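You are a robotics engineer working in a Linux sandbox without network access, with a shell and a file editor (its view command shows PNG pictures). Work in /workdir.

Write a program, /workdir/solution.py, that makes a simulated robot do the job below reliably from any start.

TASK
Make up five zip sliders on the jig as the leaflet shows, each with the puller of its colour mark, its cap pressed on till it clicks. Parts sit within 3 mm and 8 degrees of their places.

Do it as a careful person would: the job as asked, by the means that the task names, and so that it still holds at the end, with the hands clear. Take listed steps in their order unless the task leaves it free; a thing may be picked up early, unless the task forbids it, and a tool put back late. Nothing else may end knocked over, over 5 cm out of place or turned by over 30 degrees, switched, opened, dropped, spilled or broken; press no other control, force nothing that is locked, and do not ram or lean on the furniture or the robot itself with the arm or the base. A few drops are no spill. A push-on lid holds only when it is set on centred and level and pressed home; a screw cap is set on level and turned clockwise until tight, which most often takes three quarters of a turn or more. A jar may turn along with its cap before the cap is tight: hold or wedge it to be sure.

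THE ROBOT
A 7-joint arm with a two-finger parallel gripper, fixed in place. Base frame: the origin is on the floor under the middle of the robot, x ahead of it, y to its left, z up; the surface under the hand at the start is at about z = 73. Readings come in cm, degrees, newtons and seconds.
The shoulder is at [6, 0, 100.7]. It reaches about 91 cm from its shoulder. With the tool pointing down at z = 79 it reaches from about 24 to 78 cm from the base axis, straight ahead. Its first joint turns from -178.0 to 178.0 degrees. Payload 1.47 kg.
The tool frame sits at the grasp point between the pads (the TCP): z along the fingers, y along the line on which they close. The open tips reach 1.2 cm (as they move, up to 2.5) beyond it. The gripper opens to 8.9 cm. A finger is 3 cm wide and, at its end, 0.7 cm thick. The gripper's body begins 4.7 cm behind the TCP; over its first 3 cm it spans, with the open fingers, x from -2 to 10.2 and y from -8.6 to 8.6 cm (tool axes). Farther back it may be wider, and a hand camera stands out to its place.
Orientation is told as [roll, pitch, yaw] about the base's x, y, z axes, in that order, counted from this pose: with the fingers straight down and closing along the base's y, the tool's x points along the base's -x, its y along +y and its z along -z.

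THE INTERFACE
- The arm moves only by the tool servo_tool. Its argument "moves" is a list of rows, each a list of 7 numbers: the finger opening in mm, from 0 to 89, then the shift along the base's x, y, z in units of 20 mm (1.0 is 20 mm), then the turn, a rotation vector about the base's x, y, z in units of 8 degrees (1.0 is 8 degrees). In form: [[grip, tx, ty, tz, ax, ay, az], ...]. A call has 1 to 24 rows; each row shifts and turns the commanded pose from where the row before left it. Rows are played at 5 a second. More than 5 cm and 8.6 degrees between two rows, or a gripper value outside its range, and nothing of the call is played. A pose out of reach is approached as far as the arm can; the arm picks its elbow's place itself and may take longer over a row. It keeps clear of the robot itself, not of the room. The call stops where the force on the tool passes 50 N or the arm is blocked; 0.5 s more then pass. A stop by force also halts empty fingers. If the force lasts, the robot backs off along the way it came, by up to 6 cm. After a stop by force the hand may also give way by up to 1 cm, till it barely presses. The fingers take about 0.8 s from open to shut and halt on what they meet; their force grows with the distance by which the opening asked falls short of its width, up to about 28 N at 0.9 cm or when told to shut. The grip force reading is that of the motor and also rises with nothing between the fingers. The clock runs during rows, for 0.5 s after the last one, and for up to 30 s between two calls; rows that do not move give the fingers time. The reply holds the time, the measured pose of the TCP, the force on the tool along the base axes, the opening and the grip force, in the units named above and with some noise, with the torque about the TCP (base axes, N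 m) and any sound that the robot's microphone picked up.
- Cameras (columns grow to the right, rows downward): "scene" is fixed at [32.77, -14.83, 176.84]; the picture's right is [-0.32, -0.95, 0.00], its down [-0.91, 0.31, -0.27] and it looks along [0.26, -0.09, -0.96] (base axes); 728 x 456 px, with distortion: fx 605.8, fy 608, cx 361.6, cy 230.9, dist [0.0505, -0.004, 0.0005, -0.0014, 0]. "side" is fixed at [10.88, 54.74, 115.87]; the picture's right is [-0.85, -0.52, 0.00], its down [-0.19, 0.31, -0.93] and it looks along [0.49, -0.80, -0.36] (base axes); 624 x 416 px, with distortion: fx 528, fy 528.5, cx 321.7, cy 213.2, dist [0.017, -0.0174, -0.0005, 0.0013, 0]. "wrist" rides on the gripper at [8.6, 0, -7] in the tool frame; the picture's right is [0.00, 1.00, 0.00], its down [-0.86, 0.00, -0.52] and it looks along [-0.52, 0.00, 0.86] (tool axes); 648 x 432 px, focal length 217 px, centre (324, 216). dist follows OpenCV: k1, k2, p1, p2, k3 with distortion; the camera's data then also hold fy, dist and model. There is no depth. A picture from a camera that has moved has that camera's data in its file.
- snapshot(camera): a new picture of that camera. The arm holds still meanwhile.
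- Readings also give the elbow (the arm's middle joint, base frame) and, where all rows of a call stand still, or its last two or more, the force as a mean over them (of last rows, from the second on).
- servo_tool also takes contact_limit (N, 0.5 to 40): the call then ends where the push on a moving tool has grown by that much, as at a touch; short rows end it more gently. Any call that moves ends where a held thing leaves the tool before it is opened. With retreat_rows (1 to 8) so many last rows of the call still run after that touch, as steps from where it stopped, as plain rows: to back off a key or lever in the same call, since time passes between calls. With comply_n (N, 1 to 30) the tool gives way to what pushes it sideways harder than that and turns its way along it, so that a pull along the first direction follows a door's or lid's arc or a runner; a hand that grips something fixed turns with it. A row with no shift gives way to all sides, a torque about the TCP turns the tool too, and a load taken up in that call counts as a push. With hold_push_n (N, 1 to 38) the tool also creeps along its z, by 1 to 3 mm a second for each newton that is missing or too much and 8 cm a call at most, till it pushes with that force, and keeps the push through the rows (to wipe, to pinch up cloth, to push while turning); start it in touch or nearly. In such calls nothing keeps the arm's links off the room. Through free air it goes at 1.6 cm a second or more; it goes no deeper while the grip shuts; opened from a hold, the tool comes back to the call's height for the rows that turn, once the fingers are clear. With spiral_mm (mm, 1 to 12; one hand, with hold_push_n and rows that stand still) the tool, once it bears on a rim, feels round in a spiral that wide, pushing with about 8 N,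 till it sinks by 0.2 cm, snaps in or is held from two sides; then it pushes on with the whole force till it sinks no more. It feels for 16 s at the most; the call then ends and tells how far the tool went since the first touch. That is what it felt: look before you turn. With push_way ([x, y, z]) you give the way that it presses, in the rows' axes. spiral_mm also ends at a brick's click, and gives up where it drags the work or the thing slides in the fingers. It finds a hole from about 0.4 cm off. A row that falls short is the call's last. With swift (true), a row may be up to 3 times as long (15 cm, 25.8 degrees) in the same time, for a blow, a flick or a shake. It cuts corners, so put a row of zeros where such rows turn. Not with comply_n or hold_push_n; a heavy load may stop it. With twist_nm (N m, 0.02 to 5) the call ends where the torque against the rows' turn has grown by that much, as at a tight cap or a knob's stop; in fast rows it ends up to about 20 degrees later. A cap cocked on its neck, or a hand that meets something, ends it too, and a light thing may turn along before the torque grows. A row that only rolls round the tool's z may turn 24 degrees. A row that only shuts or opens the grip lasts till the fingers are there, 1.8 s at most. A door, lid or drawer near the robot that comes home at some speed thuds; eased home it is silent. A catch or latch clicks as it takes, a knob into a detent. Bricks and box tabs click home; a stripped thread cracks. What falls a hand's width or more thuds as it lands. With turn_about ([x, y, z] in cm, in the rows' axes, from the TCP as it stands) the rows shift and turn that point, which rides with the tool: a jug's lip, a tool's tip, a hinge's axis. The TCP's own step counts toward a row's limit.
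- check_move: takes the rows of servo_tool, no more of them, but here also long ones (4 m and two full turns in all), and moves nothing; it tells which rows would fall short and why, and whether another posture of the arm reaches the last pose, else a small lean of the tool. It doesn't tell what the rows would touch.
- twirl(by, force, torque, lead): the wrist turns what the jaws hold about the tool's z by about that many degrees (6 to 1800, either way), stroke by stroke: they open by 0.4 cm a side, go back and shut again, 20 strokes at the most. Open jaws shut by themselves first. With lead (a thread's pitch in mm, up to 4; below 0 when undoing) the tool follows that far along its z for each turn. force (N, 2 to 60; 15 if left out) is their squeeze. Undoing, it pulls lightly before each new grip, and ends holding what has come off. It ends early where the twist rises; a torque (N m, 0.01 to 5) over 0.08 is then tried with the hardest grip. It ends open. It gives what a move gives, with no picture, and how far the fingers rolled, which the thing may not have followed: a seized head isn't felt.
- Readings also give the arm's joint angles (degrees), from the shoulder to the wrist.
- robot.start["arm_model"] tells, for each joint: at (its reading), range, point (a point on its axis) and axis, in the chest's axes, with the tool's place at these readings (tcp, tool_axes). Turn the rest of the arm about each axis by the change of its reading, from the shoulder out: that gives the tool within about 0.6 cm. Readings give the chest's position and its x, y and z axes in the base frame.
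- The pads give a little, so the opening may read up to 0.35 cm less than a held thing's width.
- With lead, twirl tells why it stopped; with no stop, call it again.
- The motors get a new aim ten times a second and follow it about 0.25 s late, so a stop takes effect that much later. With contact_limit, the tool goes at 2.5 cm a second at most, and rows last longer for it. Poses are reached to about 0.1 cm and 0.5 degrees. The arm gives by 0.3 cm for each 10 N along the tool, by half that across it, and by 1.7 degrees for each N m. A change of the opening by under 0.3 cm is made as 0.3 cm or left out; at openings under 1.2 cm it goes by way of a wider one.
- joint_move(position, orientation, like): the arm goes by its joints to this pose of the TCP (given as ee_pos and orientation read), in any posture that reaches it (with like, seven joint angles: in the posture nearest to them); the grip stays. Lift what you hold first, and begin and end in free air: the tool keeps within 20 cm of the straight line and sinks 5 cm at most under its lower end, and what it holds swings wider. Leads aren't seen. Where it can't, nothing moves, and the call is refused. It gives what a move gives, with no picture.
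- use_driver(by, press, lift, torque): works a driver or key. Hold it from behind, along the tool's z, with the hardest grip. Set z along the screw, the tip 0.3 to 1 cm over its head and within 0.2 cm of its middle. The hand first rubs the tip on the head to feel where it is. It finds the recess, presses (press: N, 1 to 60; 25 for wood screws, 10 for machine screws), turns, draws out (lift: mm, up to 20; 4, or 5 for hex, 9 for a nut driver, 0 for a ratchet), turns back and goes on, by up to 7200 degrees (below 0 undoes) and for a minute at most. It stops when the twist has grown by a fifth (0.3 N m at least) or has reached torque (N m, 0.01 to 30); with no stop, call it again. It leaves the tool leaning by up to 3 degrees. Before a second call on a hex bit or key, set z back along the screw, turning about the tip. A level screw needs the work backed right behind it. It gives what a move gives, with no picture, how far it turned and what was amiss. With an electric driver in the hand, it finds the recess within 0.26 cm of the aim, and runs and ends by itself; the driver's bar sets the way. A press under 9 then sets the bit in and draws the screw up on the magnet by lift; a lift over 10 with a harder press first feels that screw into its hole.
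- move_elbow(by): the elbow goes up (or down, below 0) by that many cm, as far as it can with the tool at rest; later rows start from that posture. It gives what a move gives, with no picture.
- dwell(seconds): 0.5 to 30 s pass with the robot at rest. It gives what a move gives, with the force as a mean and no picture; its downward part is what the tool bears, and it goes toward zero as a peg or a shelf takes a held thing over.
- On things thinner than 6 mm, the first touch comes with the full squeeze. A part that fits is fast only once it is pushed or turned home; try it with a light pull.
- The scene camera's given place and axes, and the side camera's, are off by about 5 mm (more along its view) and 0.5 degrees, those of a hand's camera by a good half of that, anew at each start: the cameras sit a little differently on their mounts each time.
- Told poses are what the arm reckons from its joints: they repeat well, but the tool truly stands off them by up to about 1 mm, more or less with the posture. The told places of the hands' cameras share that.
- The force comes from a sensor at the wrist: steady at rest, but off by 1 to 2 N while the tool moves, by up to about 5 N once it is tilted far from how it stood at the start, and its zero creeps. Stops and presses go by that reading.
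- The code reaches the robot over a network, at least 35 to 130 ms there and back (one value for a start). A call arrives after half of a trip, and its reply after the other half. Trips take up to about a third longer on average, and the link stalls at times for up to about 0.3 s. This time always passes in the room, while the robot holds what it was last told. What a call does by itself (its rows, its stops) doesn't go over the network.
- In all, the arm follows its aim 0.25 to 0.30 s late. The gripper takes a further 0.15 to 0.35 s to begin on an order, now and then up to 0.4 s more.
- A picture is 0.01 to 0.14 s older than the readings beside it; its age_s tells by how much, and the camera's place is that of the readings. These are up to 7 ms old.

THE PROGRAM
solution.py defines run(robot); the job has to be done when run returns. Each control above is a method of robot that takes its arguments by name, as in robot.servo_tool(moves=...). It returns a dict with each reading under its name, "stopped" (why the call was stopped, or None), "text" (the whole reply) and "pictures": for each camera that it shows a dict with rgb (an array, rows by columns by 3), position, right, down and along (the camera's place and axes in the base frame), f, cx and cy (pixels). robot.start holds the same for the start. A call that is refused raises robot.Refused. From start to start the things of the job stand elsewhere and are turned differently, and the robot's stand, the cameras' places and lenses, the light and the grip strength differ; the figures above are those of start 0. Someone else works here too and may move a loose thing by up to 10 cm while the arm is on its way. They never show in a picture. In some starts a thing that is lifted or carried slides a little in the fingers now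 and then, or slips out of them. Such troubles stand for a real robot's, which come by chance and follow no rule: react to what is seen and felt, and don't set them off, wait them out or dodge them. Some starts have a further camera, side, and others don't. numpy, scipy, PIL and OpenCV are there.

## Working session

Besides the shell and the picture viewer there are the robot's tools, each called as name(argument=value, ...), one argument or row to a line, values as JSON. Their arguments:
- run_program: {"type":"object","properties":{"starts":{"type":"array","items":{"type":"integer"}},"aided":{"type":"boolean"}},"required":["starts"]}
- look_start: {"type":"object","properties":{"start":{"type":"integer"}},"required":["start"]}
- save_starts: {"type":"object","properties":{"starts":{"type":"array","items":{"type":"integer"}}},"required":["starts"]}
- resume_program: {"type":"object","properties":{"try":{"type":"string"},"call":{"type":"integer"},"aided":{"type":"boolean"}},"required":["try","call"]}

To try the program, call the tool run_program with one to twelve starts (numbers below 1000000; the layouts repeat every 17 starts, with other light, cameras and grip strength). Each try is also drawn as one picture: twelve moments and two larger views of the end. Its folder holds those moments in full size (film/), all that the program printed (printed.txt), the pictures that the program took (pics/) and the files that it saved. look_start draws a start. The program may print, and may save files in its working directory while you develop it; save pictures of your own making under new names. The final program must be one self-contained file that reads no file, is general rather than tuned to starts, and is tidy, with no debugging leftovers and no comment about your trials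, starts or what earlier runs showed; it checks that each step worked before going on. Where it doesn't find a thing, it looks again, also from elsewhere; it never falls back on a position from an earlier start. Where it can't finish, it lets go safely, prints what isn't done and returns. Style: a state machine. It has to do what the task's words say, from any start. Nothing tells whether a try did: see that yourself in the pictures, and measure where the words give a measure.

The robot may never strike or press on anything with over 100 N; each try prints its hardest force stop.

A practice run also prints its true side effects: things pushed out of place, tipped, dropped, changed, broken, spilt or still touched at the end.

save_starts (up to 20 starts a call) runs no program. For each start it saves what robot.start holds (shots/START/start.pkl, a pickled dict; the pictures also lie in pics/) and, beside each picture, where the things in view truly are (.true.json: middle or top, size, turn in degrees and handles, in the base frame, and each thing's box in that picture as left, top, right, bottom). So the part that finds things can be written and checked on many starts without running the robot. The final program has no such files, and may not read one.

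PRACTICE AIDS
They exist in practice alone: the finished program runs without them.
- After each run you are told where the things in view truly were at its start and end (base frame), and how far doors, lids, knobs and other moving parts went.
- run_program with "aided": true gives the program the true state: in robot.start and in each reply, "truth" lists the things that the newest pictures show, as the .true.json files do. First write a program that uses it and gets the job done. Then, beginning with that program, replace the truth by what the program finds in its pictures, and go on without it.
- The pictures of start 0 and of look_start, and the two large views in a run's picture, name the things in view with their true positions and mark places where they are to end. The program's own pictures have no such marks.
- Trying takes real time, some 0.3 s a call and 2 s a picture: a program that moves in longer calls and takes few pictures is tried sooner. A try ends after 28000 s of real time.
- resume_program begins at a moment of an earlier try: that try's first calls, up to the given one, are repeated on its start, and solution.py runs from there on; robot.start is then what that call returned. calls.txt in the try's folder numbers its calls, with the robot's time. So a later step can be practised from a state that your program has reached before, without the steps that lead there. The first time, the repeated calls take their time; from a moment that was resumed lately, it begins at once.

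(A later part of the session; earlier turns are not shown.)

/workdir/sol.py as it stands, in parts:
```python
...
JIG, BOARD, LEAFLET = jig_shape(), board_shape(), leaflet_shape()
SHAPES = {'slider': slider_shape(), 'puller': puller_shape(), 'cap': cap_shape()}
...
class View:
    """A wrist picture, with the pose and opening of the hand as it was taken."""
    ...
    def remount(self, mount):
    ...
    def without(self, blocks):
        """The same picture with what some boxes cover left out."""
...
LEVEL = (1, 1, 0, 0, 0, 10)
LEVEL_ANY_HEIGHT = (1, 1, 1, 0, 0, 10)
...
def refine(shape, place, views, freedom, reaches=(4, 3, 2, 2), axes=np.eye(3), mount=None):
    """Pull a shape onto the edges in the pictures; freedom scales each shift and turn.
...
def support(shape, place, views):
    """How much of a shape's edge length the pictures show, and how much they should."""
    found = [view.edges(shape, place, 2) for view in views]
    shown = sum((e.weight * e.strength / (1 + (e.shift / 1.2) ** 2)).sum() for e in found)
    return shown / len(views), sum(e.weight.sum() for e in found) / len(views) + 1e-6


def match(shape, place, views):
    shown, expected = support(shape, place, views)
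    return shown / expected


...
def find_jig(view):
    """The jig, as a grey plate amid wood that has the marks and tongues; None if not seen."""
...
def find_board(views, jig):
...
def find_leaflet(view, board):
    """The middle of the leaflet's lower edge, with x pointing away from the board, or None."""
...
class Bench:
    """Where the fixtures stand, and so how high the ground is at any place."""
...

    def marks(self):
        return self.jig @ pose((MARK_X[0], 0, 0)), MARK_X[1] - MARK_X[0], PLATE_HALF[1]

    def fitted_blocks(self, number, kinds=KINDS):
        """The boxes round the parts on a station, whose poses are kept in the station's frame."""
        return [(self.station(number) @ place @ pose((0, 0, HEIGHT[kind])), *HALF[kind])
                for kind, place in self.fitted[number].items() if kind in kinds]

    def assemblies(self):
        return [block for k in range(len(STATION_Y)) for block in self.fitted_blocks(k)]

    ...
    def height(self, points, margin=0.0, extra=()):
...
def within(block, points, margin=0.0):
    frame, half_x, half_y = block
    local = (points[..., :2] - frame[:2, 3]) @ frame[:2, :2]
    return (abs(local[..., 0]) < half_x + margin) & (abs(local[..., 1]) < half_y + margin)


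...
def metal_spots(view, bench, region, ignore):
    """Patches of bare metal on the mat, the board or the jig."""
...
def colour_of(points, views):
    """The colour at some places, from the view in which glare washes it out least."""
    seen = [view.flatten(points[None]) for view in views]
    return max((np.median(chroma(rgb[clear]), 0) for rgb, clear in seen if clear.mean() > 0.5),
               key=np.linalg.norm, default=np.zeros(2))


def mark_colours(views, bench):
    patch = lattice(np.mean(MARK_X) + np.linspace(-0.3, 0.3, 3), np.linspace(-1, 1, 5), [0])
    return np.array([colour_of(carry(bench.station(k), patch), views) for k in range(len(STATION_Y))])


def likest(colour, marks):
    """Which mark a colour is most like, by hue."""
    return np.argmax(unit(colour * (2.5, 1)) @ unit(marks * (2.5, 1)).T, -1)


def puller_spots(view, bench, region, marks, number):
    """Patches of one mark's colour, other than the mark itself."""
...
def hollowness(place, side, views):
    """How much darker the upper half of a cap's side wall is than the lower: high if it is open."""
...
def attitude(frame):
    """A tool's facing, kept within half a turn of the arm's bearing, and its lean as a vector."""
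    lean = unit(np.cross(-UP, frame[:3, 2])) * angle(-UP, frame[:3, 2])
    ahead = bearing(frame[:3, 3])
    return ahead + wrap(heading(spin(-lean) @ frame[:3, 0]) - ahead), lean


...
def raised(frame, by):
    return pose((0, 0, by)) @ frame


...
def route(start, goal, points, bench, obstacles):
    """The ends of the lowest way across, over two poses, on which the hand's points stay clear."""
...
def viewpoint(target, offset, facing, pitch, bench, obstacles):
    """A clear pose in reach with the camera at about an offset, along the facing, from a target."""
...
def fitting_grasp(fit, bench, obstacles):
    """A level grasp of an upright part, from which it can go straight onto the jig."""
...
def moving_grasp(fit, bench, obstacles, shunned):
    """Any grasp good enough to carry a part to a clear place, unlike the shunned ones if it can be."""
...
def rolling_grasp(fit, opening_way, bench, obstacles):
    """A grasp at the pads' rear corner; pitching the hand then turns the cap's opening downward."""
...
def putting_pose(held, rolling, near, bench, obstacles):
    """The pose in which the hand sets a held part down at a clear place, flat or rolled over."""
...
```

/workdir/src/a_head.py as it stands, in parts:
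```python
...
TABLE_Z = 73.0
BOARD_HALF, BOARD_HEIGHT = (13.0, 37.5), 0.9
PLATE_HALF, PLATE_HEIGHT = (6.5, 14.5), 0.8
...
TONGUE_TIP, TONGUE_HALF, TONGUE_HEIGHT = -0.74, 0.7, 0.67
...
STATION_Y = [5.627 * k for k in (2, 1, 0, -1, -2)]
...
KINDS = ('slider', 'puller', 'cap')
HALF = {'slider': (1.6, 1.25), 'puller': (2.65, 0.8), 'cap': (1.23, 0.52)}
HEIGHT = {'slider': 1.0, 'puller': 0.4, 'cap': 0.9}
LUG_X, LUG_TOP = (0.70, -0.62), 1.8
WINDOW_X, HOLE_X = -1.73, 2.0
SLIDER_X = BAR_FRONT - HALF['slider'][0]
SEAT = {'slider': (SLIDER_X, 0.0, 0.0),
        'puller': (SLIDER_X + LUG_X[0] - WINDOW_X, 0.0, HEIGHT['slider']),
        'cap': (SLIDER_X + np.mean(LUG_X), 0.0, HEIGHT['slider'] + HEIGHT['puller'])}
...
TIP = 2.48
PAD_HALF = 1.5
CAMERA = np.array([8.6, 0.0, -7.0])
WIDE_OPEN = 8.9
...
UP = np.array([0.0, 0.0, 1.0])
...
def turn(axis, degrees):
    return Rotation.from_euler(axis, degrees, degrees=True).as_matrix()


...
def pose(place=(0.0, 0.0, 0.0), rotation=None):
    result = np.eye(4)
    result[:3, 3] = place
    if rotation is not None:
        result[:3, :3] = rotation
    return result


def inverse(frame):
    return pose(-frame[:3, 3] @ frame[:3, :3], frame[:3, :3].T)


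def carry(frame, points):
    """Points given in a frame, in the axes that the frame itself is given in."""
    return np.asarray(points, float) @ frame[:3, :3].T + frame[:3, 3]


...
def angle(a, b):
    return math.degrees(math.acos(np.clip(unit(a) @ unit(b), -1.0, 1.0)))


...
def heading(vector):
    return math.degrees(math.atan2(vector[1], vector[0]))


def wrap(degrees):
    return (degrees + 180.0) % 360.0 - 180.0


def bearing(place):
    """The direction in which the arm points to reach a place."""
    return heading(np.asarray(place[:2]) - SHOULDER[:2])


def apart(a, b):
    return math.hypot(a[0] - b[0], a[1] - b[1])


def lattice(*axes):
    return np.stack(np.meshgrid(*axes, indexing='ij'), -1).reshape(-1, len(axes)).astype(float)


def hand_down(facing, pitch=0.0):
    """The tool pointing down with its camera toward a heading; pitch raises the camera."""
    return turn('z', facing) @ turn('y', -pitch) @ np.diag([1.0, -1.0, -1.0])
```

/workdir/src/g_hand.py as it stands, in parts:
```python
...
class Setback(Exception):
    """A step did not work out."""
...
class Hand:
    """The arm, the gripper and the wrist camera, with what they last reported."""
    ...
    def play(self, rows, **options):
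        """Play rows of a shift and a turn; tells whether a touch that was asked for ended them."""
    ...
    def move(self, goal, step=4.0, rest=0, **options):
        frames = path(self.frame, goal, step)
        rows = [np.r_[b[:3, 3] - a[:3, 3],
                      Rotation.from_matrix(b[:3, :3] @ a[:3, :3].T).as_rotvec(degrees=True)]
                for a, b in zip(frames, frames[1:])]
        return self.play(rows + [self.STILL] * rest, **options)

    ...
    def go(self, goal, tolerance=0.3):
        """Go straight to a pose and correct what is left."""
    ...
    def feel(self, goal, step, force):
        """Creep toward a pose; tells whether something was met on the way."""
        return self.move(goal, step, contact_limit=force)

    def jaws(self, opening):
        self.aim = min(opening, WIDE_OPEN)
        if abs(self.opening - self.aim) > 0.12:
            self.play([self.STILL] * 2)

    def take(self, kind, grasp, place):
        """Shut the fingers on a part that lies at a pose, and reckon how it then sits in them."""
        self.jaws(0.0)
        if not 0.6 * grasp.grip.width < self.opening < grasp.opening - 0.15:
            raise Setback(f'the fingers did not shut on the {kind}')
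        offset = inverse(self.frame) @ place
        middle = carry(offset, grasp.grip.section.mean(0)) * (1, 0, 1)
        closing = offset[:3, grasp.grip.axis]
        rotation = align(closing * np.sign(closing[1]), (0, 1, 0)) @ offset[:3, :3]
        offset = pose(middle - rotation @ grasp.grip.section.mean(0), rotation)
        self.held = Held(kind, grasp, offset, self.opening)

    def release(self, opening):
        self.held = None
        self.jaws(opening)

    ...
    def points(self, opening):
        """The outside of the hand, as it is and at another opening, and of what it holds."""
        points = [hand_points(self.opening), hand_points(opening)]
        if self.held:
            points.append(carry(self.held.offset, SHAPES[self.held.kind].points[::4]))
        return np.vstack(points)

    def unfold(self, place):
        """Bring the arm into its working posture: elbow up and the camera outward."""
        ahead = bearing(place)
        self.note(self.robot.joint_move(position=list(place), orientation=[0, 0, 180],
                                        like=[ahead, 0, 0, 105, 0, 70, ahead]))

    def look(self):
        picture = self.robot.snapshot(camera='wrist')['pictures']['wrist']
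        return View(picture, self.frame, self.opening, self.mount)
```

```bash
cd /workdir; cat > src/h_job.py <<'E'
# ---------------------------------------------------------------- the job

class State(enum.Enum):
    FIND_BENCH = enum.auto()
    CALIBRATE = enum.auto()
    SURVEY = enum.auto()
    CHOOSE = enum.auto()
    LOCATE = enum.auto()
    PICK_UP = enum.auto()
    SET_DOWN = enum.auto()
    REGRIP = enum.auto()
    SLIDE_ON = enum.auto()
    LAY_ON = enum.auto()
    CAP_ON = enum.auto()
    PRESS = enum.auto()
    CHECK = enum.auto()
    PUSH_HOME = enum.auto()
    STRAIGHTEN = enum.auto()
    RECOVER = enum.auto()
    FINISH = enum.auto()


@dataclass(eq=False)
class Loose:
    """A part that lies about. A puller has the number of its station."""
    kind: str
    place: np.ndarray
    number: int = None
    areas: list = field(default_factory=list)
    fit: Fit = None
    tries: int = 0
    shunned: list = field(default_factory=list)

    def block(self):
        if self.fit:
            return self.fit.block()
        return raised(pose(self.place), 1.3 if self.kind == 'slider' else 0.5), *[max(HALF[self.kind])] * 2


class Job:
    """A state machine: each state is a method of the same name that returns the next state."""

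    MOST_STEPS, MOST_SURVEYS, MOST_TRIES, MOST_CORRECTIONS = 500, 8, 10, 5

    def __init__(self, robot):
        self.hand = Hand(robot)
        self.bench = self.first_view = self.marks = None
        self.loose = []
        self.part = self.grasp = self.number = None
        self.after_pick_up, self.rolling = None, False
        self.surveys = 0
        self.corrections = [0] * len(STATION_Y)
        self.uninspected = list(range(len(STATION_Y)))
        self.faults = {}

    def run(self):
        state = State.FIND_BENCH
        for _ in range(self.MOST_STEPS):
            try:
                state = getattr(self, state.name.lower())()
            except (Setback, self.hand.robot.Refused) as setback:
                print(f'{state.name}: {setback}')
                state = State.FINISH if state is State.RECOVER else State.RECOVER
            if state is State.FINISH:
                break
        self.finish()

    # -------- moving and looking

    @property
    def station(self):
        return self.bench.station(self.number)

    @property
    def fitted(self):
        return self.bench.fitted[self.number]

    def obstacles(self, but=None):
        return [part.block() for part in self.loose if part is not but]

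    def travel(self, goal, opening=0.0):
        """Go to a pose over whatever is on the way; an empty hand opens as told meanwhile."""
        hand = self.hand
        opening = hand.opening if hand.held else opening
        over_start, over_goal = route(hand.frame, goal, hand.points(opening), self.bench, self.obstacles())
        hand.go(over_start)
        if not hand.held:
            hand.aim = opening
        hand.go(over_goal, 0.4)
        if not hand.held:
            hand.jaws(opening)
        hand.go(goal)

    def look_at(self, target, offset, facing, pitch=0.0):
        self.travel(viewpoint(target, offset, facing, pitch, self.bench, self.obstacles()), WIDE_OPEN)
        return self.hand.look()

    def touch_down(self, goal, doubt):
        """Lower the hand onto something, expected at a pose; tells how much higher it was met."""
        self.travel(raised(goal, doubt), self.hand.aim)
        self.hand.go(raised(goal, doubt), 0.06)
        if not self.hand.feel(raised(goal, -doubt), 0.1, 2.0):
            raise Setback('nothing was met on the way down')
        return self.hand.frame[2, 3] - goal[2, 3]

    def hand_for(self, place):
        """The pose of the hand that brings the held part to a pose."""
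        return place @ inverse(self.hand.held.offset)

    def track_jig(self, view):
        """Fit the jig anew, since it lies loose; tells whether it is still about where it was."""
        bare = [view.without(self.bench.assemblies())]
        jig = refine(JIG, self.bench.jig, bare, LEVEL, (5, 4, 3, 2, 2))
        if match(JIG, jig, bare) < 0.4:
            return False
        self.bench.jig = jig
        return True

    # -------- finding the bench and the parts

    def find_bench(self):
        hand = self.hand
        hand.unfold((45, -5, 102))
        rotation = hand_down(0, 28)
        for eye in ((58, -5, 112), (58, 18, 112), (58, -28, 112), (50, -5, 118)):
            hand.go(pose(eye - rotation @ CAMERA, rotation))
            self.first_view = hand.look()
            jig = find_jig(self.first_view)
            if jig is not None:
                board = find_board([self.first_view], jig)
                leaflet = find_leaflet(self.first_view, board)
                if leaflet is not None:
                    self.bench = Bench(jig, board, leaflet)
                    return State.CALIBRATE
        print('The jig and its leaflet were not found.')
        return State.FINISH

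    def calibrate(self):
        """Take the jig's height by touch, then fit the jig and the camera's mount together."""
        hand, bench = self.hand, self.bench
        facing = heading(bench.jig[:3, 0])
        views = [self.look_at(bench.jig[:3, 3], (3, 0, 17.3), facing)]
        bench.jig = refine(JIG, bench.jig, views, LEVEL_ANY_HEIGHT, (14, 10, 8, 6, 4))
        litter = [place for place, _ in metal_spots(views[0], bench, (bench.jig, 8, 16), [])]
        spot = max((carry(bench.jig, (STAGE_X + 0.6, y, 0)) for y in (0, 5, -5, 10, -10)),
                   key=lambda spot: min([4.0] + [apart(spot, place) for place in litter]))
        hand.aim = 1.3
        self.touch_down(pose(spot + TIP * UP, hand_down(facing)), 1.8)
        rise = hand.frame[2, 3] - TIP - bench.jig[2, 3]
        bench.jig, bench.board, bench.leaflet = (raised(frame, rise) for frame in
                                                 (bench.jig, bench.board, bench.leaflet))
        bench.jig = refine(JIG, bench.jig, views, LEVEL, (14, 10, 8, 6, 4))
        views += [self.look_at(bench.jig[:3, 3], offset, facing + by) for offset, by in
                  (((2, 0, 11.3), 0), ((5, -0.8, 12.3), -70), ((5, 0.8, 12.3), 70))]
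        bench.jig, hand.mount = refine(JIG, bench.jig, views, LEVEL, (14, 12, 10, 8, 6, 4, 3, 2, 2),
                                       mount=hand.mount)
        wide = self.wide_views()
        bench.jig, hand.mount = refine(JIG, bench.jig, views + wide, LEVEL, (5, 4, 3, 2, 2),
                                       mount=hand.mount)
        if match(JIG, bench.jig, views) < 0.5:
            raise Setback('the jig does not fit its pictures')
        self.first_view.remount(hand.mount)
        bench.board = find_board([self.first_view, *wide], bench.jig)
        leaflet = find_leaflet(self.first_view, bench.board)
        if leaflet is None:
            raise Setback('the leaflet is lost from view')
        bench.leaflet = leaflet
        self.marks = mark_colours(wide + views[:1], bench)
        self.take_stock(wide)
        return State.CHOOSE

    def wide_views(self):
        """Pictures of the whole board and its surroundings, from other places each time."""
        board = self.bench.board
        shift = 4 * turn('z', 137 * self.surveys)[:, 0] * (self.surveys > 0)
        self.surveys += 1
        return [self.look_at(carry(board, shift + (x, y, 0)), (0, 0, 24), heading(board[:3, 0]), 20)
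                for x, y in ((-9, 0), (-9, -25), (4, -25), (4, 0), (4, 28), (-9, 28))]

    def take_stock(self, views):
        self.loose = []
        region = (self.bench.board, BOARD_HALF[0] + 14, BOARD_HALF[1] + 14)
        for number, parts in enumerate(self.bench.fitted):
            if 'puller' not in parts:
                for view in views:
                    self.note_spots(puller_spots(view, self.bench, region, self.marks, number), number)
                likely = sorted((part for part in self.loose if part.number == number),
                                key=lambda part: sum(part.areas))
                self.loose = [part for part in self.loose if part not in likely[:-1]]
        for view in views:
            self.note_spots(metal_spots(view, self.bench, region, self.puller_blocks()))

    def puller_blocks(self):
        return [part.block() for part in self.loose if part.kind == 'puller']

    def note_spots(self, found, number=None):
        """Enter spots in the list of loose parts; returns the parts that they belong to."""
        seen = []
        for place, area in found:
            known = [part for part in self.loose if part.number == number
                     and apart(part.place, place) < (1.8 if number is None else 3.0)]
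            part = min(known, key=lambda part: apart(part.place, place), default=None)
            if part is None:
                part = Loose('puller', place, number)
                self.loose.append(part)
            part.areas.append(area)
            if not part.fit or apart(part.place, place) > 1.0:
                part.place, part.fit = place, None
                if number is None:
                    part.kind = 'slider' if np.median(part.areas) > 5.5 else 'cap'
            seen.append(part)
        return seen

    def survey(self):
        if self.surveys >= self.MOST_SURVEYS:
            return State.FINISH
        views = self.wide_views()
        if not self.track_jig(views[3]):
            jig = find_jig(views[3])
            if jig is None:
                return State.SURVEY
            jig[2, 3] = self.bench.jig[2, 3]
            self.bench.jig = refine(JIG, jig, views, LEVEL, (8, 6, 4, 3, 2, 2))
        self.take_stock(views)
        return State.CHOOSE

    def choose(self):
        """Pick the next part: first what lies on the jig, then what the leaflet's step needs."""
        missing = self.bench.missing()
        if not missing:
            if not self.uninspected:
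                return State.FINISH
            self.number = self.uninspected.pop()
            return State.CHECK
        parts = [part for part in self.loose if part.tries < self.MOST_TRIES]
        parts = ([part for part in parts if self.in_the_way(part)]
                 or [part for part in parts if part.kind == missing[0][0]]
                 or [part for part in parts if missing[0][0] != 'puller' != part.kind and not part.fit])
        if not parts:
            return State.SURVEY
        self.part = min(parts, key=lambda part: (part.tries // 2, len(part.areas) < 2,
                                                 apart(part.place, self.hand.frame[:3, 3])))
        return State.LOCATE

    def in_the_way(self, part):
        return within((self.bench.jig, *PLATE_HALF), part.place, 0.8)

    def locate(self):
        """Look at the chosen part from above and from both sides, and plan how to take it."""
        part, bench = self.part, self.bench
        part.tries += 1
        ground = np.r_[part.place[:2], min(bench.height(part.place), bench.jig[2, 3])]
        views = [self.look_at(ground, (-1, 0, 12), bearing(ground))]
        region = (pose(ground), 13, 13)
        found = (puller_spots(views[0], bench, region, self.marks, part.number) if part.kind == 'puller'
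                 else metal_spots(views[0], bench, region, self.puller_blocks()))
        if part not in self.note_spots(found, part.number) or not self.identify(part, views):
            self.loose.remove(part)
            return State.CHOOSE
        wanted = part.kind == bench.missing()[0][0]
        if not wanted and not self.in_the_way(part):
            return State.CHOOSE
        facing = bearing(ground)
        if part.kind == 'cap':
            facing += wrap(2 * (heading(part.fit.place[:3, 0]) - facing)) / 2
        ground[:2] = part.place[:2]
        views += [self.look_at(ground, (2.5, side * (6.5 if part.kind == 'cap' else 5), 12), facing)
                  for side in (1, -1)]
        if not self.identify(part, views) or part.fit.match < 0.55:
            raise Setback(f'a {part.kind} was not seen well')
        for other in [other for other in self.loose if other is not part and not other.fit]:
            if apart(other.place, part.place) < 5.5 and not self.identify(other, views):
                self.loose.remove(other)
        number = bench.tongue_in(part.fit)
        if number is not None:
            self.loose.remove(part)
            self.number = number
            self.fitted['slider'] = inverse(self.station) @ part.fit.place
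            return State.CHECK
        return self.plan_grasp(views, wanted)

    def identify(self, part, views):
        """Fit a loose part's shape to close pictures; tells whether it is a part at all."""
        kinds = ['puller'] if part.kind == 'puller' else ['slider', 'cap']
        fit = max((locate(kind, part.place, views, self.bench) for kind in kinds), key=lambda fit: fit.merit)
        if fit.match < 0.42 or fit.merit < 0.5:
            return False
        if part.kind == 'puller':
            top = lattice(np.linspace(-0.8, 1.3, 5), [-0.4, 0, 0.4], [HEIGHT['puller']])
            if likest(colour_of(carry(fit.place, top), views), self.marks) != part.number:
                return False
        part.kind, part.place, part.fit = fit.kind, fit.middle, fit
        return True

    def plan_grasp(self, views, wanted):
        """A part that lies flat and free goes to the jig; any other is first laid so."""
        part, fit = self.part, self.part.fit
        setting = (self.bench, self.obstacles(but=part))
        opening_way = -fit.place[:3, 2]
        if fit.kind == 'cap' and fit.upright:
            hollow, side = max((hollowness(fit.place, side, views), side) for side in (1, -1))
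            opening_way = side * fit.place[:3, 1] if hollow > 0.3 else opening_way
        self.grasp, self.rolling, self.after_pick_up = None, False, State.SET_DOWN
        if wanted and fit.flat and len(part.shunned) < 2:
            if opening_way[2] < -0.9:
                self.grasp = fitting_grasp(fit, *setting)
                if self.grasp:
                    self.after_pick_up = State.LAY_ON if fit.kind == 'puller' else State.REGRIP
            else:
                self.grasp = rolling_grasp(fit, opening_way, *setting)
                self.rolling = self.grasp is not None
        self.grasp = self.grasp or moving_grasp(fit, *setting, part.shunned)
        if not self.grasp:
            part.tries += 2
            raise Setback(f'there is no room to take a {fit.kind}')
        self.number = part.number if fit.kind == 'puller' else self.bench.missing()[0][1]
        return State.PICK_UP

    # -------- handling parts

    def pick_up(self):
        hand, grasp, part = self.hand, self.grasp, self.part
        part.shunned.append(grasp)
        self.travel(grasp.before, grasp.opening)
        hand.go(grasp.before, 0.08)
        if hand.feel(grasp.frame, 0.25, 4.0):
            if carry(inverse(hand.frame), grasp.frame[:3, 3])[2] > 0.3:
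                raise Setback(f'the fingers met something beside the {part.kind}')
            hand.move(hand.frame @ pose((0, 0, -0.06)))
        else:
            hand.go(grasp.frame, 0.1)
        hand.take(part.kind, grasp, part.fit.place)
        self.loose.remove(part)
        hand.go(raised(hand.frame, 1.2))
        part.shunned.clear()
        return self.after_pick_up

    def set_down(self):
        hand, held = self.hand, self.hand.held
        goal = putting_pose(held, self.rolling, hand.frame[:3, 3], self.bench, self.obstacles())
        if goal is None:
            raise Setback(f'there is no clear place for the {held.kind}')
        self.touch_down(goal, 1.3)
        hand.release(held.grasp.opening + 0.6)
        self.lose_part()
        hand.go(raised(hand.frame, 2.5))
        return State.LOCATE

    def lose_part(self):
        """The part that was in hand counts as loose again, under the finger tips."""
        self.part.place, self.part.fit = carry(self.hand.frame, (0, 0, TIP)), None
        self.part.place[2] = self.bench.height(self.part.place) + 0.9
        self.loose.append(self.part)

    def regrip(self):
        """Stand a slider or cap on the plate before its station, see how it stands, take it anew."""
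        hand, grasp, kind = self.hand, self.hand.held.grasp, self.part.kind
        self.touch_down(self.hand_for(self.station @ pose((STAGE_X, 0, 0))), 1.0)
        hand.release(4.4)
        view = hand.look()
        if not self.track_jig(view):
            self.loose = []
            raise Setback('the jig is not where it was')
        fit = locate(kind, np.r_[hand.frame[:2, 3], self.station[2, 3] + 0.9], [view], self.bench)
        askew = heading(fit.place[:3, 0]) - heading(hand.frame[:3, 0])
        if not fit.upright or fit.match < 0.5 or abs(wrap(2 * askew) / 2 if kind == 'cap' else wrap(askew)) > 15:
            raise Setback(f'the {kind} does not stand right on the plate')
        if kind == 'cap':
            self.examine('slider', view)
        # The pads had centred the part, so a little offset across them is the camera's own.
        aside = carry(inverse(hand.frame), fit.place[:3, 3])[1]
        aside *= abs(aside) < 0.15
        tips = HEIGHT['slider'] + 0.13 if kind == 'slider' else 0.2
        goal = (pose(fit.place[:3, 3], hand_down(heading(self.station[:3, 0])))
                @ pose((0, -aside, -TIP - tips)))
        hand.aim = grasp.opening
        hand.go(goal, 0.07)
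        hand.take(kind, grasp, fit.place)
        hand.held.offset[1, 3] = aside
        return State.SLIDE_ON if kind == 'slider' else State.CAP_ON

    # -------- the leaflet's steps

    def slide_on(self):
        """Slide the held slider along the plate onto its tongue, till its mouth meets the bar."""
        hand = self.hand
        home = raised(self.hand_for(self.station @ pose(SEAT['slider'])), -0.02)
        start = home @ pose((carry(inverse(home), hand.frame[:3, 3])[0], 0, 0))
        hand.go(start, 0.06)
        if not hand.feel(home @ pose((-0.25, 0, 0)), 0.15, 4.5):
            hand.feel(home @ pose((0.15, 0, 0)), 0.04, 2.5)
        if carry(inverse(home), hand.frame[:3, 3])[0] < -0.5:
            hand.feel(start, 0.3, 8.0)
            raise Setback('the slider caught on its tongue')
        self.fitted['slider'] = pose(SEAT['slider'])
        hand.release(1.8)
        return State.CHECK

    def seat(self, kind):
        """Where a puller or cap belongs on the slider as it stands."""
        lugs = self.station @ self.fitted['slider']
        if kind == 'cap':
            return lugs @ pose(np.subtract(SEAT['cap'], SEAT['slider']))
        window = carry(lugs, (LUG_X[0], 0, HEIGHT['slider']))
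        return pose(window, self.station[:3, :3]) @ pose((-WINDOW_X, 0, 0))

    def lay_on(self):
        """Lower the held puller's window over the front lug, and its tail onto the bar."""
        hand, held = self.hand, self.hand.held
        self.travel(raised(self.hand_for(self.seat('puller')), 1.8))
        for _ in range(3):
            hand.go(raised(self.hand_for(self.seat('puller')), 1.5), 0.08)
            hand.play([hand.STILL])
            view = hand.look()
            place = refine(SHAPES['puller'], hand.frame @ held.offset, [view], (1, 0.3, 0.2, 0, 5, 0),
                           (9, 7, 5, 3, 2, 2), hand.frame[:3, :3])
            if match(SHAPES['puller'], place, [view]) < 0.45:
                break
            held.offset = inverse(hand.frame) @ place
            if not self.track_jig(view.without([(place @ pose((0, 0, HEIGHT['puller'])), *HALF['puller'])])):
                self.loose = []
                break
            if self.touch_down(self.hand_for(self.seat('puller')), 1.1) < 0.3:
                self.fitted['puller'] = inverse(self.station) @ self.seat('puller')
                hand.release(2.6)
                return State.CHECK
        raise Setback('the puller did not go over its lug')

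    def cap_on(self):
        """Lower the held cap until it has the lugs inside it, feeling round if it lands on them."""
        hand = self.hand
        goal = self.hand_for(self.seat('cap'))
        self.travel(raised(goal, 0.8))
        for x, y in ((0, 0), (0.12, 0), (-0.12, 0), (0, 0.14), (0, -0.14), (0.24, 0), (-0.24, 0)):
            aim = goal @ pose((x, y, 0))
            hand.go(raised(aim, 0.6), 0.04)
            hand.feel(raised(aim, -0.05), 0.06, 2.0)
            if hand.frame[2, 3] - goal[2, 3] < 0.32:
                return State.PRESS
        return self.try_again(State.REGRIP, 'the cap did not go over the lugs')

    def try_again(self, state, trouble):
        self.part.tries += 1
        if self.part.tries >= self.MOST_TRIES:
            raise Setback(trouble)
        return state

    def press(self):
        """Press the cap till it clicks: first in the fingers, then with their tips on its top."""
        hand = self.hand
        clicked = hand.press(25)
        hand.release(2.2)
        self.fitted['cap'] = inverse(self.station) @ self.seat('cap')
        for force in (28, 34):
            if not clicked:
                hand.go(raised(hand.frame, 2.0))
                hand.aim = 0.0
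                top = self.seat('cap')[:3, 3] + (HEIGHT['cap'] + TIP) * UP
                self.touch_down(pose(top, hand_down(heading(self.station[:3, 0]))), 0.9)
                clicked = hand.press(force)
        if not clicked:
            del self.fitted['cap']
            raise Setback('the cap did not click')
        return State.CHECK

    # -------- checking and correcting

    def examine(self, kind, view):
        """Fit a part on the station anew, past the parts over it; returns how well it matches."""
        shape = SHAPES[kind]
        views = [view.without(self.bench.fitted_blocks(self.number, KINDS[KINDS.index(kind) + 1:]))]
        places = [refine(shape, self.station @ self.fitted[kind] @ pose((x, 0, 0)), views, LEVEL)
                  for x in (0, -0.25, 0.25)]
        place = max(places, key=lambda place: support(shape, place, views)[0])
        quality = match(shape, place, views)
        if quality > 0.4:
            self.fitted[kind] = inverse(self.station) @ place
        return quality

    def check(self):
        """Look at a station from above and measure how its parts sit."""
        view = self.look_at(self.station[:3, 3], (0.5, 0, 13), heading(self.station[:3, 0]))
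        if not self.track_jig(view):
            self.loose = []
            self.uninspected.append(self.number)
            return State.SURVEY
        for kind in reversed(list(self.fitted)):
            if self.examine(kind, view) <= 0.4 and kind == list(self.fitted)[-1] != 'cap':
                place = (self.station @ self.fitted.pop(kind))[:3, 3] + 0.5 * UP
                self.loose.append(Loose(kind, place, self.number if kind == 'puller' else None))
                print(f'CHECK: the {kind} is not on its station')
                return State.CHOOSE
        errors = {kind: (apart(place[:3, 3], SEAT[kind]), abs(heading(place[:3, 0])))
                  for kind, place in self.fitted.items()}
        self.faults[self.number] = [kind for kind, (off, turned) in errors.items() if off > 0.3 or turned > 8]
        if self.corrections[self.number] < self.MOST_CORRECTIONS:
            for kind, most, state in (('slider', 0.14, State.PUSH_HOME), ('puller', 0.19, State.STRAIGHTEN)):
                off, turned = errors.get(kind, (0, 0))
                if off > most or turned > 4.5:
                    self.corrections[self.number] += 1
                    return state
        return State.CHOOSE

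    def push_home(self):
        """Push the slider against the bar from behind, with shut fingers."""
        hand, level = self.hand, hand_down(0)
        rear = self.fitted['slider'][0, 3] - HALF['slider'][0] - PAD_HALF
        behind = self.station @ pose((rear - 0.4, 0, TIP + 0.25), level)
        self.travel(raised(behind, 1.5))
        if hand.feel(behind, 0.25, 4.0):
            raise Setback('something lies behind the slider')
        hand.go(behind, 0.06)
        hand.feel(self.station @ pose((SLIDER_X - HALF['slider'][0] - PAD_HALF + 0.15, 0, TIP + 0.25), level),
                  0.05, 3.0)
        hand.go(behind)
        return State.CHECK

    def straighten(self):
        """Shut the pads on the puller where it lies, which lines it up, and shift it to its place."""
        hand = self.hand
        shift = SEAT['puller'][0] - self.fitted['puller'][0, 3]
        hand.aim = 3.0
        self.touch_down(self.station @ pose(np.add(SEAT['puller'], (0.6 - shift, 0, TIP)), hand_down(0)), 1.0)
        hand.go(self.station @ pose(np.add(SEAT['puller'], (0.6 - shift, 0, 0)) * (1, 1, 0), hand_down(0))
                @ pose((0, 0, self.station[2, 3] - hand.frame[2, 3] - 0.07)), 0.04)
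        hand.jaws(0.0)
        hand.feel(hand.frame @ pose((shift, 0, 0)), 0.05, 3.0)
        hand.jaws(2.6)
        return State.CHECK

    def recover(self):
        """Put down what is held, or draw the empty hand back, and carry on."""
        hand = self.hand
        if self.marks is None:
            hand.go(raised(hand.frame, 4))
            hand.jaws(WIDE_OPEN)
            self.surveys += 1
            return State.FIND_BENCH if self.surveys < self.MOST_SURVEYS else State.FINISH
        if hand.held:
            self.rolling = False
            self.part.tries += 1
            return State.SET_DOWN if self.part.tries <= self.MOST_TRIES else State.FINISH
        if hand.dropped or hand.aim == 0.0:
            hand.jaws(hand.opening + 1.0)
        if self.part and self.part not in self.loose and self.part.kind not in self.fitted:
            self.lose_part()
        hand.go(hand.frame @ pose((0, 0, -2.2)))
        return State.CHOOSE

    def finish(self):
        """Let go of anything held, lift the hand clear and say what is not done."""
        hand = self.hand
        try:
            if hand.held:
                hand.feel(raised(hand.frame, -15), 0.25, 3.0)
                hand.release(hand.opening + 1.2)
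            hand.go(raised(hand.frame, max(0.0, TABLE_Z + 18 - hand.frame[2, 3])), 1.0)
        except (Setback, hand.robot.Refused) as setback:
            print(f'FINISH: {setback}')
        undone = ([f'no {kind} on station {number + 1}' for kind, number in self.bench.missing()]
                  if self.bench else ['nothing was made up'])
        undone += [f'the {kind} on station {number + 1} is out of place'
                   for number, kinds in self.faults.items() for kind in kinds]
        print('Not done: ' + '; '.join(undone) if undone else 'All five zip sliders are made up.')


def run(robot):
    Job(robot).run()
E
python - <<'E'
p='/workdir/src/e_bench.py'; s=open(p).read()
s=s.replace('''    def marks(self):
''','''    def missing(self):
        """The parts still to be fitted, as (kind, station), in the leaflet's order."""
        return [(kind, k) for kind in KINDS for k, parts in enumerate(self.fitted) if kind not in parts]

    def tongue_in(self, fit):
        """The number of the station whose tongue is inside a slider, or None."""
        for number, parts in enumerate(self.fitted):
            place = inverse(self.station(number)) @ fit.place
            if (fit.kind == 'slider' and not parts and fit.upright and abs(heading(place[:3, 0])) < 25
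                    and TONGUE_TIP - HALF['slider'][0] < place[0, 3] < 0 and abs(place[1, 3]) < 0.7):
                return number
        return None

    def marks(self):
''')
open(p,'w').write(s)
p='/workdir/src/a_head.py'; s=open(p).read()
s=s.replace("SEAT = {","STAGE_X = -3.9\nSEAT = {"); open(p,'w').write(s)
p='/workdir/src/g_hand.py'; s=open(p).read()
s=s.replace("""        offset = pose(middle - rotation""","""        if kind == 'cap' and rotation[0, 0] < -0.9:
            rotation = rotation @ turn('z', 180)
        offset = pose(middle - rotation""")
open(p,'w').write(s)
p='/workdir/src/h_job.py'; s=open(p).read()
s=s.replace("if hand.dropped or hand.aim == 0.0:","if hand.aim == 0.0:")
open(p,'w').write(s)
E
cat build.sh
cat > dev.py <<'E'


# ======== development only
import pickle, time as _time, traceback
_LOG=[]
def _wrap():
    note=Hand.note; look=Hand.look; play=Hand.play
    def n(self,reply):
        self.reply=reply; self.t=reply['t']
        _F.write('   t %.1f p %s o %s F %s op %.2f %.1f %s %s\n'%(reply['t'],reply['ee_pos'],reply['orientation'],reply['contact_force'],reply['opening'],reply['grip_force'],reply.get('heard') or '',(reply['stopped'] or '')[:110]))
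        return note(self,reply)
    def l(self):
        r=self.robot.snapshot(camera='wrist'); pic=r['pictures']['wrist']
        v=View(pic,self.frame,self.opening,self.mount); v.pic=pic; v.truth=r.get('truth')
        _LOG.append(dict(state=_J.state,pic={k:(cv2.imencode('.png',x)[1] if k=='rgb' else x) for k,x in pic.items()},hand=self.frame,opening=self.opening,mount=self.mount,truth=v.truth,bench=copy.deepcopy(_J.bench and vars(_J.bench)),number=_J.number,held=self.held and (self.held.kind,self.held.offset.copy()),part=_J.part and (_J.part.kind,_J.part.place.copy(),_J.part.number),marks=_J.marks))
        _F.write('   LOOK %d\n'%(len(_LOG)-1)); _J.truth=v.truth
        return v
    Hand.note=n; Hand.look=l
    for st in State:
        def mk(st,f):
            def g(self):
                self.state=st.name; _F.write('%s t=%.0f n=%s part=%s\n'%(st.name,self.hand.t,self.number,self.part and (self.part.kind,self.part.place.round(2).tolist(),self.part.tries)))
                try: r=f(self)
                except Setback as e: _F.write('  SETBACK %s\n'%e); raise
                if st.name in('CALIBRATE','SURVEY'): _F.write('  STOCK %s\n'%[(p.kind,p.place.round(1).tolist(),len(p.areas),round(float(np.median(p.areas)),1)) for p in self.loose])
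                if st.name=='LOCATE' and r is State.PICK_UP:
                    g_=self.grasp; fa,le=attitude(g_.frame); ft=self.part.fit
                    _F.write('  PLAN %s flat %s tilt %.0f match %.2f -> %s roll %s width %.1f open %.1f facing %.0f lean %.0f at %s\n'%(ft.kind,ft.flat,angle(ft.place[:3,2],UP),ft.match,self.after_pick_up.name,self.rolling,g_.grip.width,g_.opening,fa,np.linalg.norm(le),g_.frame[:3,3].round(2)))
                if st.name=='CHECK': _F.write('  SIT %d %s\n'%(self.number,{k:(*(p[:2,3]-SEAT[k][:2]).round(2).tolist(),round(heading(p[:3,0]),1)) for k,p in self.fitted.items()}))
                _F.flush(); return r
            return g
        setattr(Job,st.name.lower(),mk(st,getattr(Job,st.name.lower())))
    def spy(cls,name,fmt):
        f=getattr(cls,name)
        def g(self,*a,**k):
            r=f(self,*a,**k); _F.write('  %s %s\n'%(name,fmt(self,a,r))); return r
        setattr(cls,name,g)
    spy(Job,'examine',lambda s,a,r:'%s %.2f %s'%(a[0],r,s.fitted[a[0]][:2,3].round(2)))
    spy(Job,'touch_down',lambda s,a,r:'%.2f'%r)
    spy(Job,'identify',lambda s,a,r:(r,a[0].kind,a[0].place.round(2).tolist(),a[0].fit and (round(a[0].fit.match,2),round(a[0].fit.merit,1))))
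    spy(Job,'track_jig',lambda s,a,r:(r,s.bench.jig[:3,3].round(2).tolist(),round(heading(s.bench.jig[:3,0]),2),round(match(JIG,s.bench.jig,[a[0].without(s.bench.assemblies())]),2)))
    spy(Hand,'take',lambda s,a,r:'%s offset %s'%(a[0],s.held.offset[:3,3].round(2)))
def run(robot):
    global _F,_J
    _F=open('log.txt','w'); _wrap(); _J=Job(robot); _J.state=''
    try: _J.run()
    except Exception: print(traceback.format_exc()[-900:])
    finally:
        _F.close(); pickle.dump(_LOG,open('looks.pkl','wb'))
    print('t=%.0f pics=%d'%(_J.hand.t,len(_LOG)))
E
cat > mk.sh <<'E'
#!/bin/bash
cd /workdir; ./build.sh; cat sol.py dev.py > solution.py; python -m pyflakes sol.py 2>/dev/null; python -c "import sol"
E
chmod +x mk.sh; ./mk.sh
```

```text
#!/bin/bash
cd /workdir; cat src/[a-z]_*.py > sol.py
```

run_program(
  starts=[0,5],
  aided=true,
)

```text
start 0: the program ran to its end; ended at 1229 s after 1239 calls; force stops 0; side effects: none; picture: runs/009_start0/film.png
truly, at the start (base frame, cm): zip slider middle [65.1, 3.3, 74.8], turned -85.0 degrees; red enamel puller middle [52.7, -48.9, 74.8], turned -87.0 degrees; zip slider middle [48.0, 15.5, 74.6], turned -29.0 degrees; yellow enamel puller middle [63.7, -43.5, 74.8], turned -91.0 degrees; zip slider middle [69.7, 14.7, 74.8], turned 62.0 degrees; green enamel puller middle [52.7, -54.9, 74.8], turned -88.0 degrees; zip slider middle [49.6, -27.2, 74.8], turned 101.0 degrees; blue enamel puller middle [52.7, -43.0, 74.8], turned -90.0 degrees; zip slider middle [57.7, 12.1, 74.8], turned 120.0 degrees; orange enamel puller middle [63.7, -50.4, 74.8], turned -88.0 degrees; slider cap middle [72.4, -8.2, 74.3], turned -156.0 degrees; slider cap middle [69.6, 0.1, 74.3], turned -112.0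 degrees; slider cap middle [57.3, 0.0, 74.3], turned 38.0 degrees; slider cap middle [74.3, -22.0, 73.4], turned 64.0 degrees; slider cap middle [49.9, -6.9, 74.3], turned 97.0 degrees; slider jig middle [59.3, -22.5, 74.8], turned -90.0 degrees
truly, at the end (base frame, cm): zip slider middle [59.0, -16.9, 75.6], turned -90.0 degrees; red enamel puller middle [41.0, -48.1, 73.2], turned -144.0 degrees; zip slider middle [59.0, -28.0, 75.6], turned -90.0 degrees; yellow enamel puller middle [40.9, -43.9, 73.6], turned -142.0 degrees; zip slider middle [59.0, -33.6, 75.6], turned -90.0 degrees; green enamel puller middle [41.0, -47.9, 73.6], turned -144.0 degrees; zip slider middle [59.0, -11.3, 75.6], turned -90.0 degrees; blue enamel puller middle [41.3, -44.0, 73.2], turned -140.0 degrees; zip slider middle [59.0, -22.5, 75.6], turned -90.0 degrees; orange enamel puller middle [41.0, -48.0, 74.0], turned -144.0 degrees; slider cap middle [72.4, -8.2, 74.3], turned -156.0 degrees; slider cap middle [69.6, 0.1, 74.3], turned -112.0 degrees; slider cap middle [57.3, 0.0, 74.3], turned 37.0 degrees; slider cap middle [74.3, -22.0, 73.4], turned 64.0 degrees; slider cap middle [49.9, -6.9, 74.3], turned 97.0 degrees; slider jig middle [59.3, -22.5, 74.8], turned -90.0 degrees
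seen well
LOCATE: a puller was not seen well
LOCATE: a puller was not seen well
LOCATE: a puller was not seen well
LOCATE: a puller was not seen well
LOCATE: a puller was not seen well
LOCATE: a puller was not seen well
LOCATE: a puller was not seen well
LOCATE: a puller was not seen well
LOCATE: a puller was not seen well
LOCATE: a puller was not seen well
LOCATE: a puller was not seen well
LOCATE: a puller was not seen well
LOCATE: a puller was not seen well
LOCATE: a puller was not seen well
LOCATE: a puller was not seen well
LOCATE: a puller was not seen well
LOCATE: a puller was not seen well
LOCATE: a puller was not seen well
LOCATE: a puller was not seen well
LOCATE: a puller was not seen well
LOCATE: a puller was not seen well
LOCATE: a puller was not seen well
LOCATE: a puller was not seen well
LOCATE: a puller was not seen well
LOCATE: a puller was not seen well
LOCATE: a puller was not seen well
LOCATE: a puller was not seen well
LOCATE: a puller was not seen well
LOCATE: a puller was not seen well
LOCATE: a puller was not seen well
LOCATE: a puller was not seen well
LOCATE: a puller was not seen well
LOCATE: a puller was not seen well
LOCATE: a puller was not seen well
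LOCATE: a puller was not seen well
LOCATE: a puller was not seen well
LOCATE: a puller was not seen well
LOCATE: a puller was not seen well
LOCATE: a puller was not seen well
LOCATE: a puller was not seen well
LOCATE: a puller was not seen well
LOCATE: a puller was not seen well
LOCATE: a puller was not seen well
LOCATE: a puller was not seen well
LOCATE: a puller was not seen well
LOCATE: a puller was not seen well
LOCATE: a puller was not seen well
LOCATE: a puller was not seen well
LOCATE: a puller was not seen well
LOCATE: a puller was not seen well
LOCATE: a puller was not seen well
LOCATE: a puller was not seen well
LOCATE: a puller was not seen well
LOCATE: a puller was not seen well
LOCATE: a puller was not seen well
LOCATE: a puller was not seen well
LOCATE: a puller was not seen well
LOCATE: a puller was not seen well
LOCATE: a puller was not seen well
LOCATE: a puller was not seen well
LOCATE: a puller was not seen well
LOCATE: a puller was not seen well
LOCATE: a puller was not seen well
LOCATE: a puller was not seen well
Not done: no puller on station 1; no puller on station 2; no puller on station 3; no puller on station 4; no puller on station 5; no cap on station 1; no cap on station 2; no cap on station 3; no cap on station 4; no cap on station 5
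t=1229 pics=477

start 5: the program ran to its end; ended at 1215 s after 1303 calls; force stops 0; side effects: none; picture: runs/009_start5/film.png
truly, at the start (base frame, cm): zip slider middle [60.5, 23.4, 74.8], turned -173.0 degrees; red enamel puller middle [52.7, -38.9, 74.8], turned -87.0 degrees; zip slider middle [50.4, 24.7, 74.8], turned -43.0 degrees; yellow enamel puller middle [63.7, -33.5, 74.8], turned -91.0 degrees; zip slider middle [70.7, 21.4, 74.8], turned 74.0 degrees; green enamel puller middle [52.7, -44.9, 74.8], turned -88.0 degrees; zip slider middle [50.2, -21.3, 74.8], turned 5.0 degrees; blue enamel puller middle [52.7, -33.0, 74.8], turned -90.0 degrees; zip slider middle [49.3, -7.0, 74.8], turned -68.0 degrees; orange enamel puller middle [63.7, -40.4, 74.8], turned -88.0 degrees; slider cap middle [74.5, -13.5, 73.4], turned 175.0 degrees; slider cap middle [49.4, 14.2, 74.3], turned -135.0 degrees; slider cap middle [66.5, 24.8, 74.3], turned -145.0 degrees; slider cap middle [68.9, -15.8, 74.3], turned 73.0 degrees; slider cap middle [55.8, 22.5, 74.3], turned 8.0 degrees
truly, at the end (base frame, cm): zip slider middle [59.0, -12.4, 75.6], turned -90.0 degrees; red enamel puller middle [41.1, -38.1, 73.2], turned -138.0 degrees; zip slider middle [59.0, -23.7, 75.6], turned -90.0 degrees; yellow enamel puller middle [41.1, -34.2, 73.4], turned -133.0 degrees; zip slider middle [59.0, -18.1, 75.6], turned -90.0 degrees; green enamel puller middle [41.1, -44.1, 73.2], turned -142.0 degrees; zip slider middle [59.0, -1.3, 75.6], turned -90.0 degrees; blue enamel puller middle [41.0, -32.1, 73.2], turned -133.0 degrees; zip slider middle [59.0, -6.9, 75.6], turned -90.0 degrees; orange enamel puller middle [41.2, -42.0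, 73.4], turned -140.0 degrees; slider cap middle [74.5, -13.5, 73.4], turned 175.0 degrees; slider cap middle [49.4, 14.2, 74.3], turned -135.0 degrees; slider cap middle [66.5, 24.8, 74.3], turned -145.0 degrees; slider cap middle [68.9, -15.8, 74.3], turned 73.0 degrees; slider cap middle [55.8, 22.5, 74.3], turned 8.0 degrees; slider jig middle [59.3, -12.5, 74.8], turned -90.0 degrees
seen well
LOCATE: a puller was not seen well
LOCATE: a puller was not seen well
LOCATE: a puller was not seen well
LOCATE: a puller was not seen well
LOCATE: a puller was not seen well
LOCATE: a puller was not seen well
LOCATE: a puller was not seen well
LOCATE: a puller was not seen well
LOCATE: a puller was not seen well
LOCATE: a puller was not seen well
LOCATE: a puller was not seen well
LOCATE: a puller was not seen well
LOCATE: a puller was not seen well
LOCATE: a puller was not seen well
LOCATE: a puller was not seen well
LOCATE: a puller was not seen well
LOCATE: a puller was not seen well
LOCATE: a puller was not seen well
LOCATE: a puller was not seen well
LOCATE: a puller was not seen well
LOCATE: a puller was not seen well
LOCATE: a puller was not seen well
LOCATE: a puller was not seen well
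LOCATE: a puller was not seen well
LOCATE: a puller was not seen well
LOCATE: a puller was not seen well
LOCATE: a puller was not seen well
LOCATE: a puller was not seen well
LOCATE: a puller was not seen well
LOCATE: a puller was not seen well
LOCATE: a puller was not seen well
LOCATE: a puller was not seen well
LOCATE: a puller was not seen well
LOCATE: a puller was not seen well
LOCATE: a puller was not seen well
LOCATE: a puller was not seen well
LOCATE: a puller was not seen well
LOCATE: a puller was not seen well
LOCATE: a puller was not seen well
LOCATE: a puller was not seen well
LOCATE: a puller was not seen well
LOCATE: a puller was not seen well
LOCATE: a puller was not seen well
LOCATE: a puller was not seen well
LOCATE: a puller was not seen well
LOCATE: a puller was not seen well
LOCATE: a puller was not seen well
LOCATE: a puller was not seen well
LOCATE: a puller was not seen well
LOCATE: a puller was not seen well
LOCATE: a puller was not seen well
LOCATE: a puller was not seen well
LOCATE: a puller was not seen well
LOCATE: a puller was not seen well
LOCATE: a puller was not seen well
LOCATE: a puller was not seen well
LOCATE: a puller was not seen well
LOCATE: a puller was not seen well
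LOCATE: a puller was not seen well
LOCATE: a puller was not seen well
LOCATE: a puller was not seen well
LOCATE: a puller was not seen well
LOCATE: a puller was not seen well
LOCATE: a puller was not seen well
Not done: no puller on station 1; no puller on station 2; no puller on station 3; no puller on station 4; no puller on station 5; no cap on station 1; no cap on station 2; no cap on station 3; no cap on station 4; no cap on station 5
t=1215 pics=498
```

```bash
cd /workdir; f=runs/009_start0/log.txt; grep -v "^   " $f | grep -v "^CHOOSE" | head -105 | cut -c1-200 | tail -n +1 | awk 'NR<=32 || NR>=78'
```

```text
FIND_BENCH t=0 n=None part=None
CALIBRATE t=5 n=None part=None
  touch_down -0.06
  STOCK [('puller', [52.7, -48.6, 75.0], 4, 9.9), ('puller', [63.8, -43.3, 75.0], 4, 7.8), ('puller', [52.9, -54.6, 74.9], 4, 5.5), ('puller', [52.9, -42.8, 74.9], 4, 7.1), ('puller', [63.7, -50.1, 75
LOCATE t=38 n=None part=('cap', [61.69, -7.54, 74.81], 0)
LOCATE t=43 n=None part=('cap', [61.69, -37.19, 74.81], 0)
LOCATE t=46 n=None part=('cap', [59.44, -30.47, 75.61], 0)
LOCATE t=47 n=None part=('cap', [53.9, -25.95, 75.61], 0)
LOCATE t=48 n=None part=('slider', [49.63, -27.1, 74.81], 0)
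  identify (True, 'slider', [49.6, -27.09, 74.41], (np.float64(0.9), np.float64(9.3)))
  identify (True, 'slider', [49.6, -27.1, 74.41], (np.float64(0.89), np.float64(8.2)))
  PLAN slider flat True tilt 0 match 0.89 -> REGRIP roll False width 0.5 open 1.7 facing -169 lean 0 at [ 49.56 -27.1   77.49]
PICK_UP t=53 n=0 part=('slider', [49.6, -27.1, 74.41], 1)
  take slider offset [ 0.02 -0.    3.59]
REGRIP t=63 n=0 part=('slider', [49.6, -27.1, 74.41], 1)
  touch_down -0.03
  track_jig (True, [59.33, -22.44, 74.71], -0.18, np.float64(0.65))
  take slider offset [-0.04  0.    3.55]
SLIDE_ON t=78 n=0 part=('slider', [49.6, -27.1, 74.41], 1)
CHECK t=90 n=0 part=('slider', [49.6, -27.1, 74.41], 1)
  track_jig (True, [59.33, -22.43, 74.71], -0.01, np.float64(0.74))
  examine slider 0.92 [-0.33 -0.01]
  SIT 0 {'slider': (-0.08, -0.01, 0.0)}
LOCATE t=93 n=0 part=('slider', [64.1, 3.29, 74.81], 0)
  identify (True, 'slider', [65.08, 3.38, 74.41], (np.float64(0.92), np.float64(6.8)))
  identify (True, 'slider', [65.06, 3.39, 74.41], (np.float64(0.81), np.float64(6.3)))
  identify (True, 'cap', [69.48, 0.25, 74.36], (np.float64(0.8), np.float64(3.2)))
  PLAN slider flat True tilt 0 match 0.81 -> REGRIP roll False width 0.5 open 1.7 facing 5 lean 0 at [65.1   3.4  77.49]
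PICK_UP t=98 n=1 part=('slider', [65.06, 3.39, 74.41], 1)
  take slider offset [-0.01  0.    3.53]
REGRIP t=106 n=1 part=('slider', [65.06, 3.39, 74.41], 1)
  touch_down 0.01
  identify (True, 'slider', [48.99, 20.23, 73.51], (np.float64(0.89), np.float64(9.4)))
  identify (True, 'slider', [48.99, 20.24, 73.51], (np.float64(0.78), np.float64(6.6)))
  PLAN slider flat True tilt 0 match 0.78 -> REGRIP roll False width 0.5 open 1.7 facing 25 lean 0 at [49.03 20.26 76.59]
PICK_UP t=233 n=3 part=('slider', [48.99, 20.24, 73.51], 2)
  take slider offset [-0.01 -0.    3.59]
REGRIP t=241 n=3 part=('slider', [48.99, 20.24, 73.51], 2)
  touch_down 0.00
  track_jig (True, [59.35, -22.38, 74.71], 0.16, np.float64(0.64))
  take slider offset [-0.03 -0.    3.59]
SLIDE_ON t=253 n=3 part=('slider', [48.99, 20.24, 73.51], 2)
CHECK t=263 n=3 part=('slider', [48.99, 20.24, 73.51], 2)
  track_jig (True, [59.34, -22.36, 74.71], 0.03, np.float64(0.78))
  examine slider 0.91 [-0.32  0.04]
  SIT 3 {'slider': (-0.07, 0.04, 0.1)}
LOCATE t=266 n=3 part=('cap', [74.13, -21.62, 73.91], 0)
  identify (True, 'cap', [74.3, -21.89, 73.46], (np.float64(0.94), np.float64(5.5)))
LOCATE t=268 n=3 part=('cap', [72.44, -8.16, 74.46], 0)
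  identify (True, 'cap', [72.38, -8.1, 74.36], (np.float64(0.89), np.float64(4.7)))
LOCATE t=270 n=3 part=('cap', [65.93, 6.14, 74.81], 0)
  identify (True, 'slider', [66.78, 5.88, 74.41], (np.float64(0.85), np.float64(7.1)))
  identify (True, 'slider', [66.77, 5.92, 74.41], (np.float64(0.83), np.float64(6.9)))
  PLAN slider flat True tilt 0 match 0.83 -> REGRIP roll False width 0.5 open 1.7 facing 121 lean 0 at [66.75  5.95 77.49]
PICK_UP t=275 n=4 part=('slider', [66.77, 5.92, 74.41], 1)
  take slider offset [-0.08  0.    3.59]
REGRIP t=286 n=4 part=('slider', [66.77, 5.92, 74.41], 1)
  touch_down -0.01
  track_jig (True, [59.31, -22.35, 74.71], -0.0, np.float64(0.67))
  take slider offset [-0.01 -0.    3.65]
```

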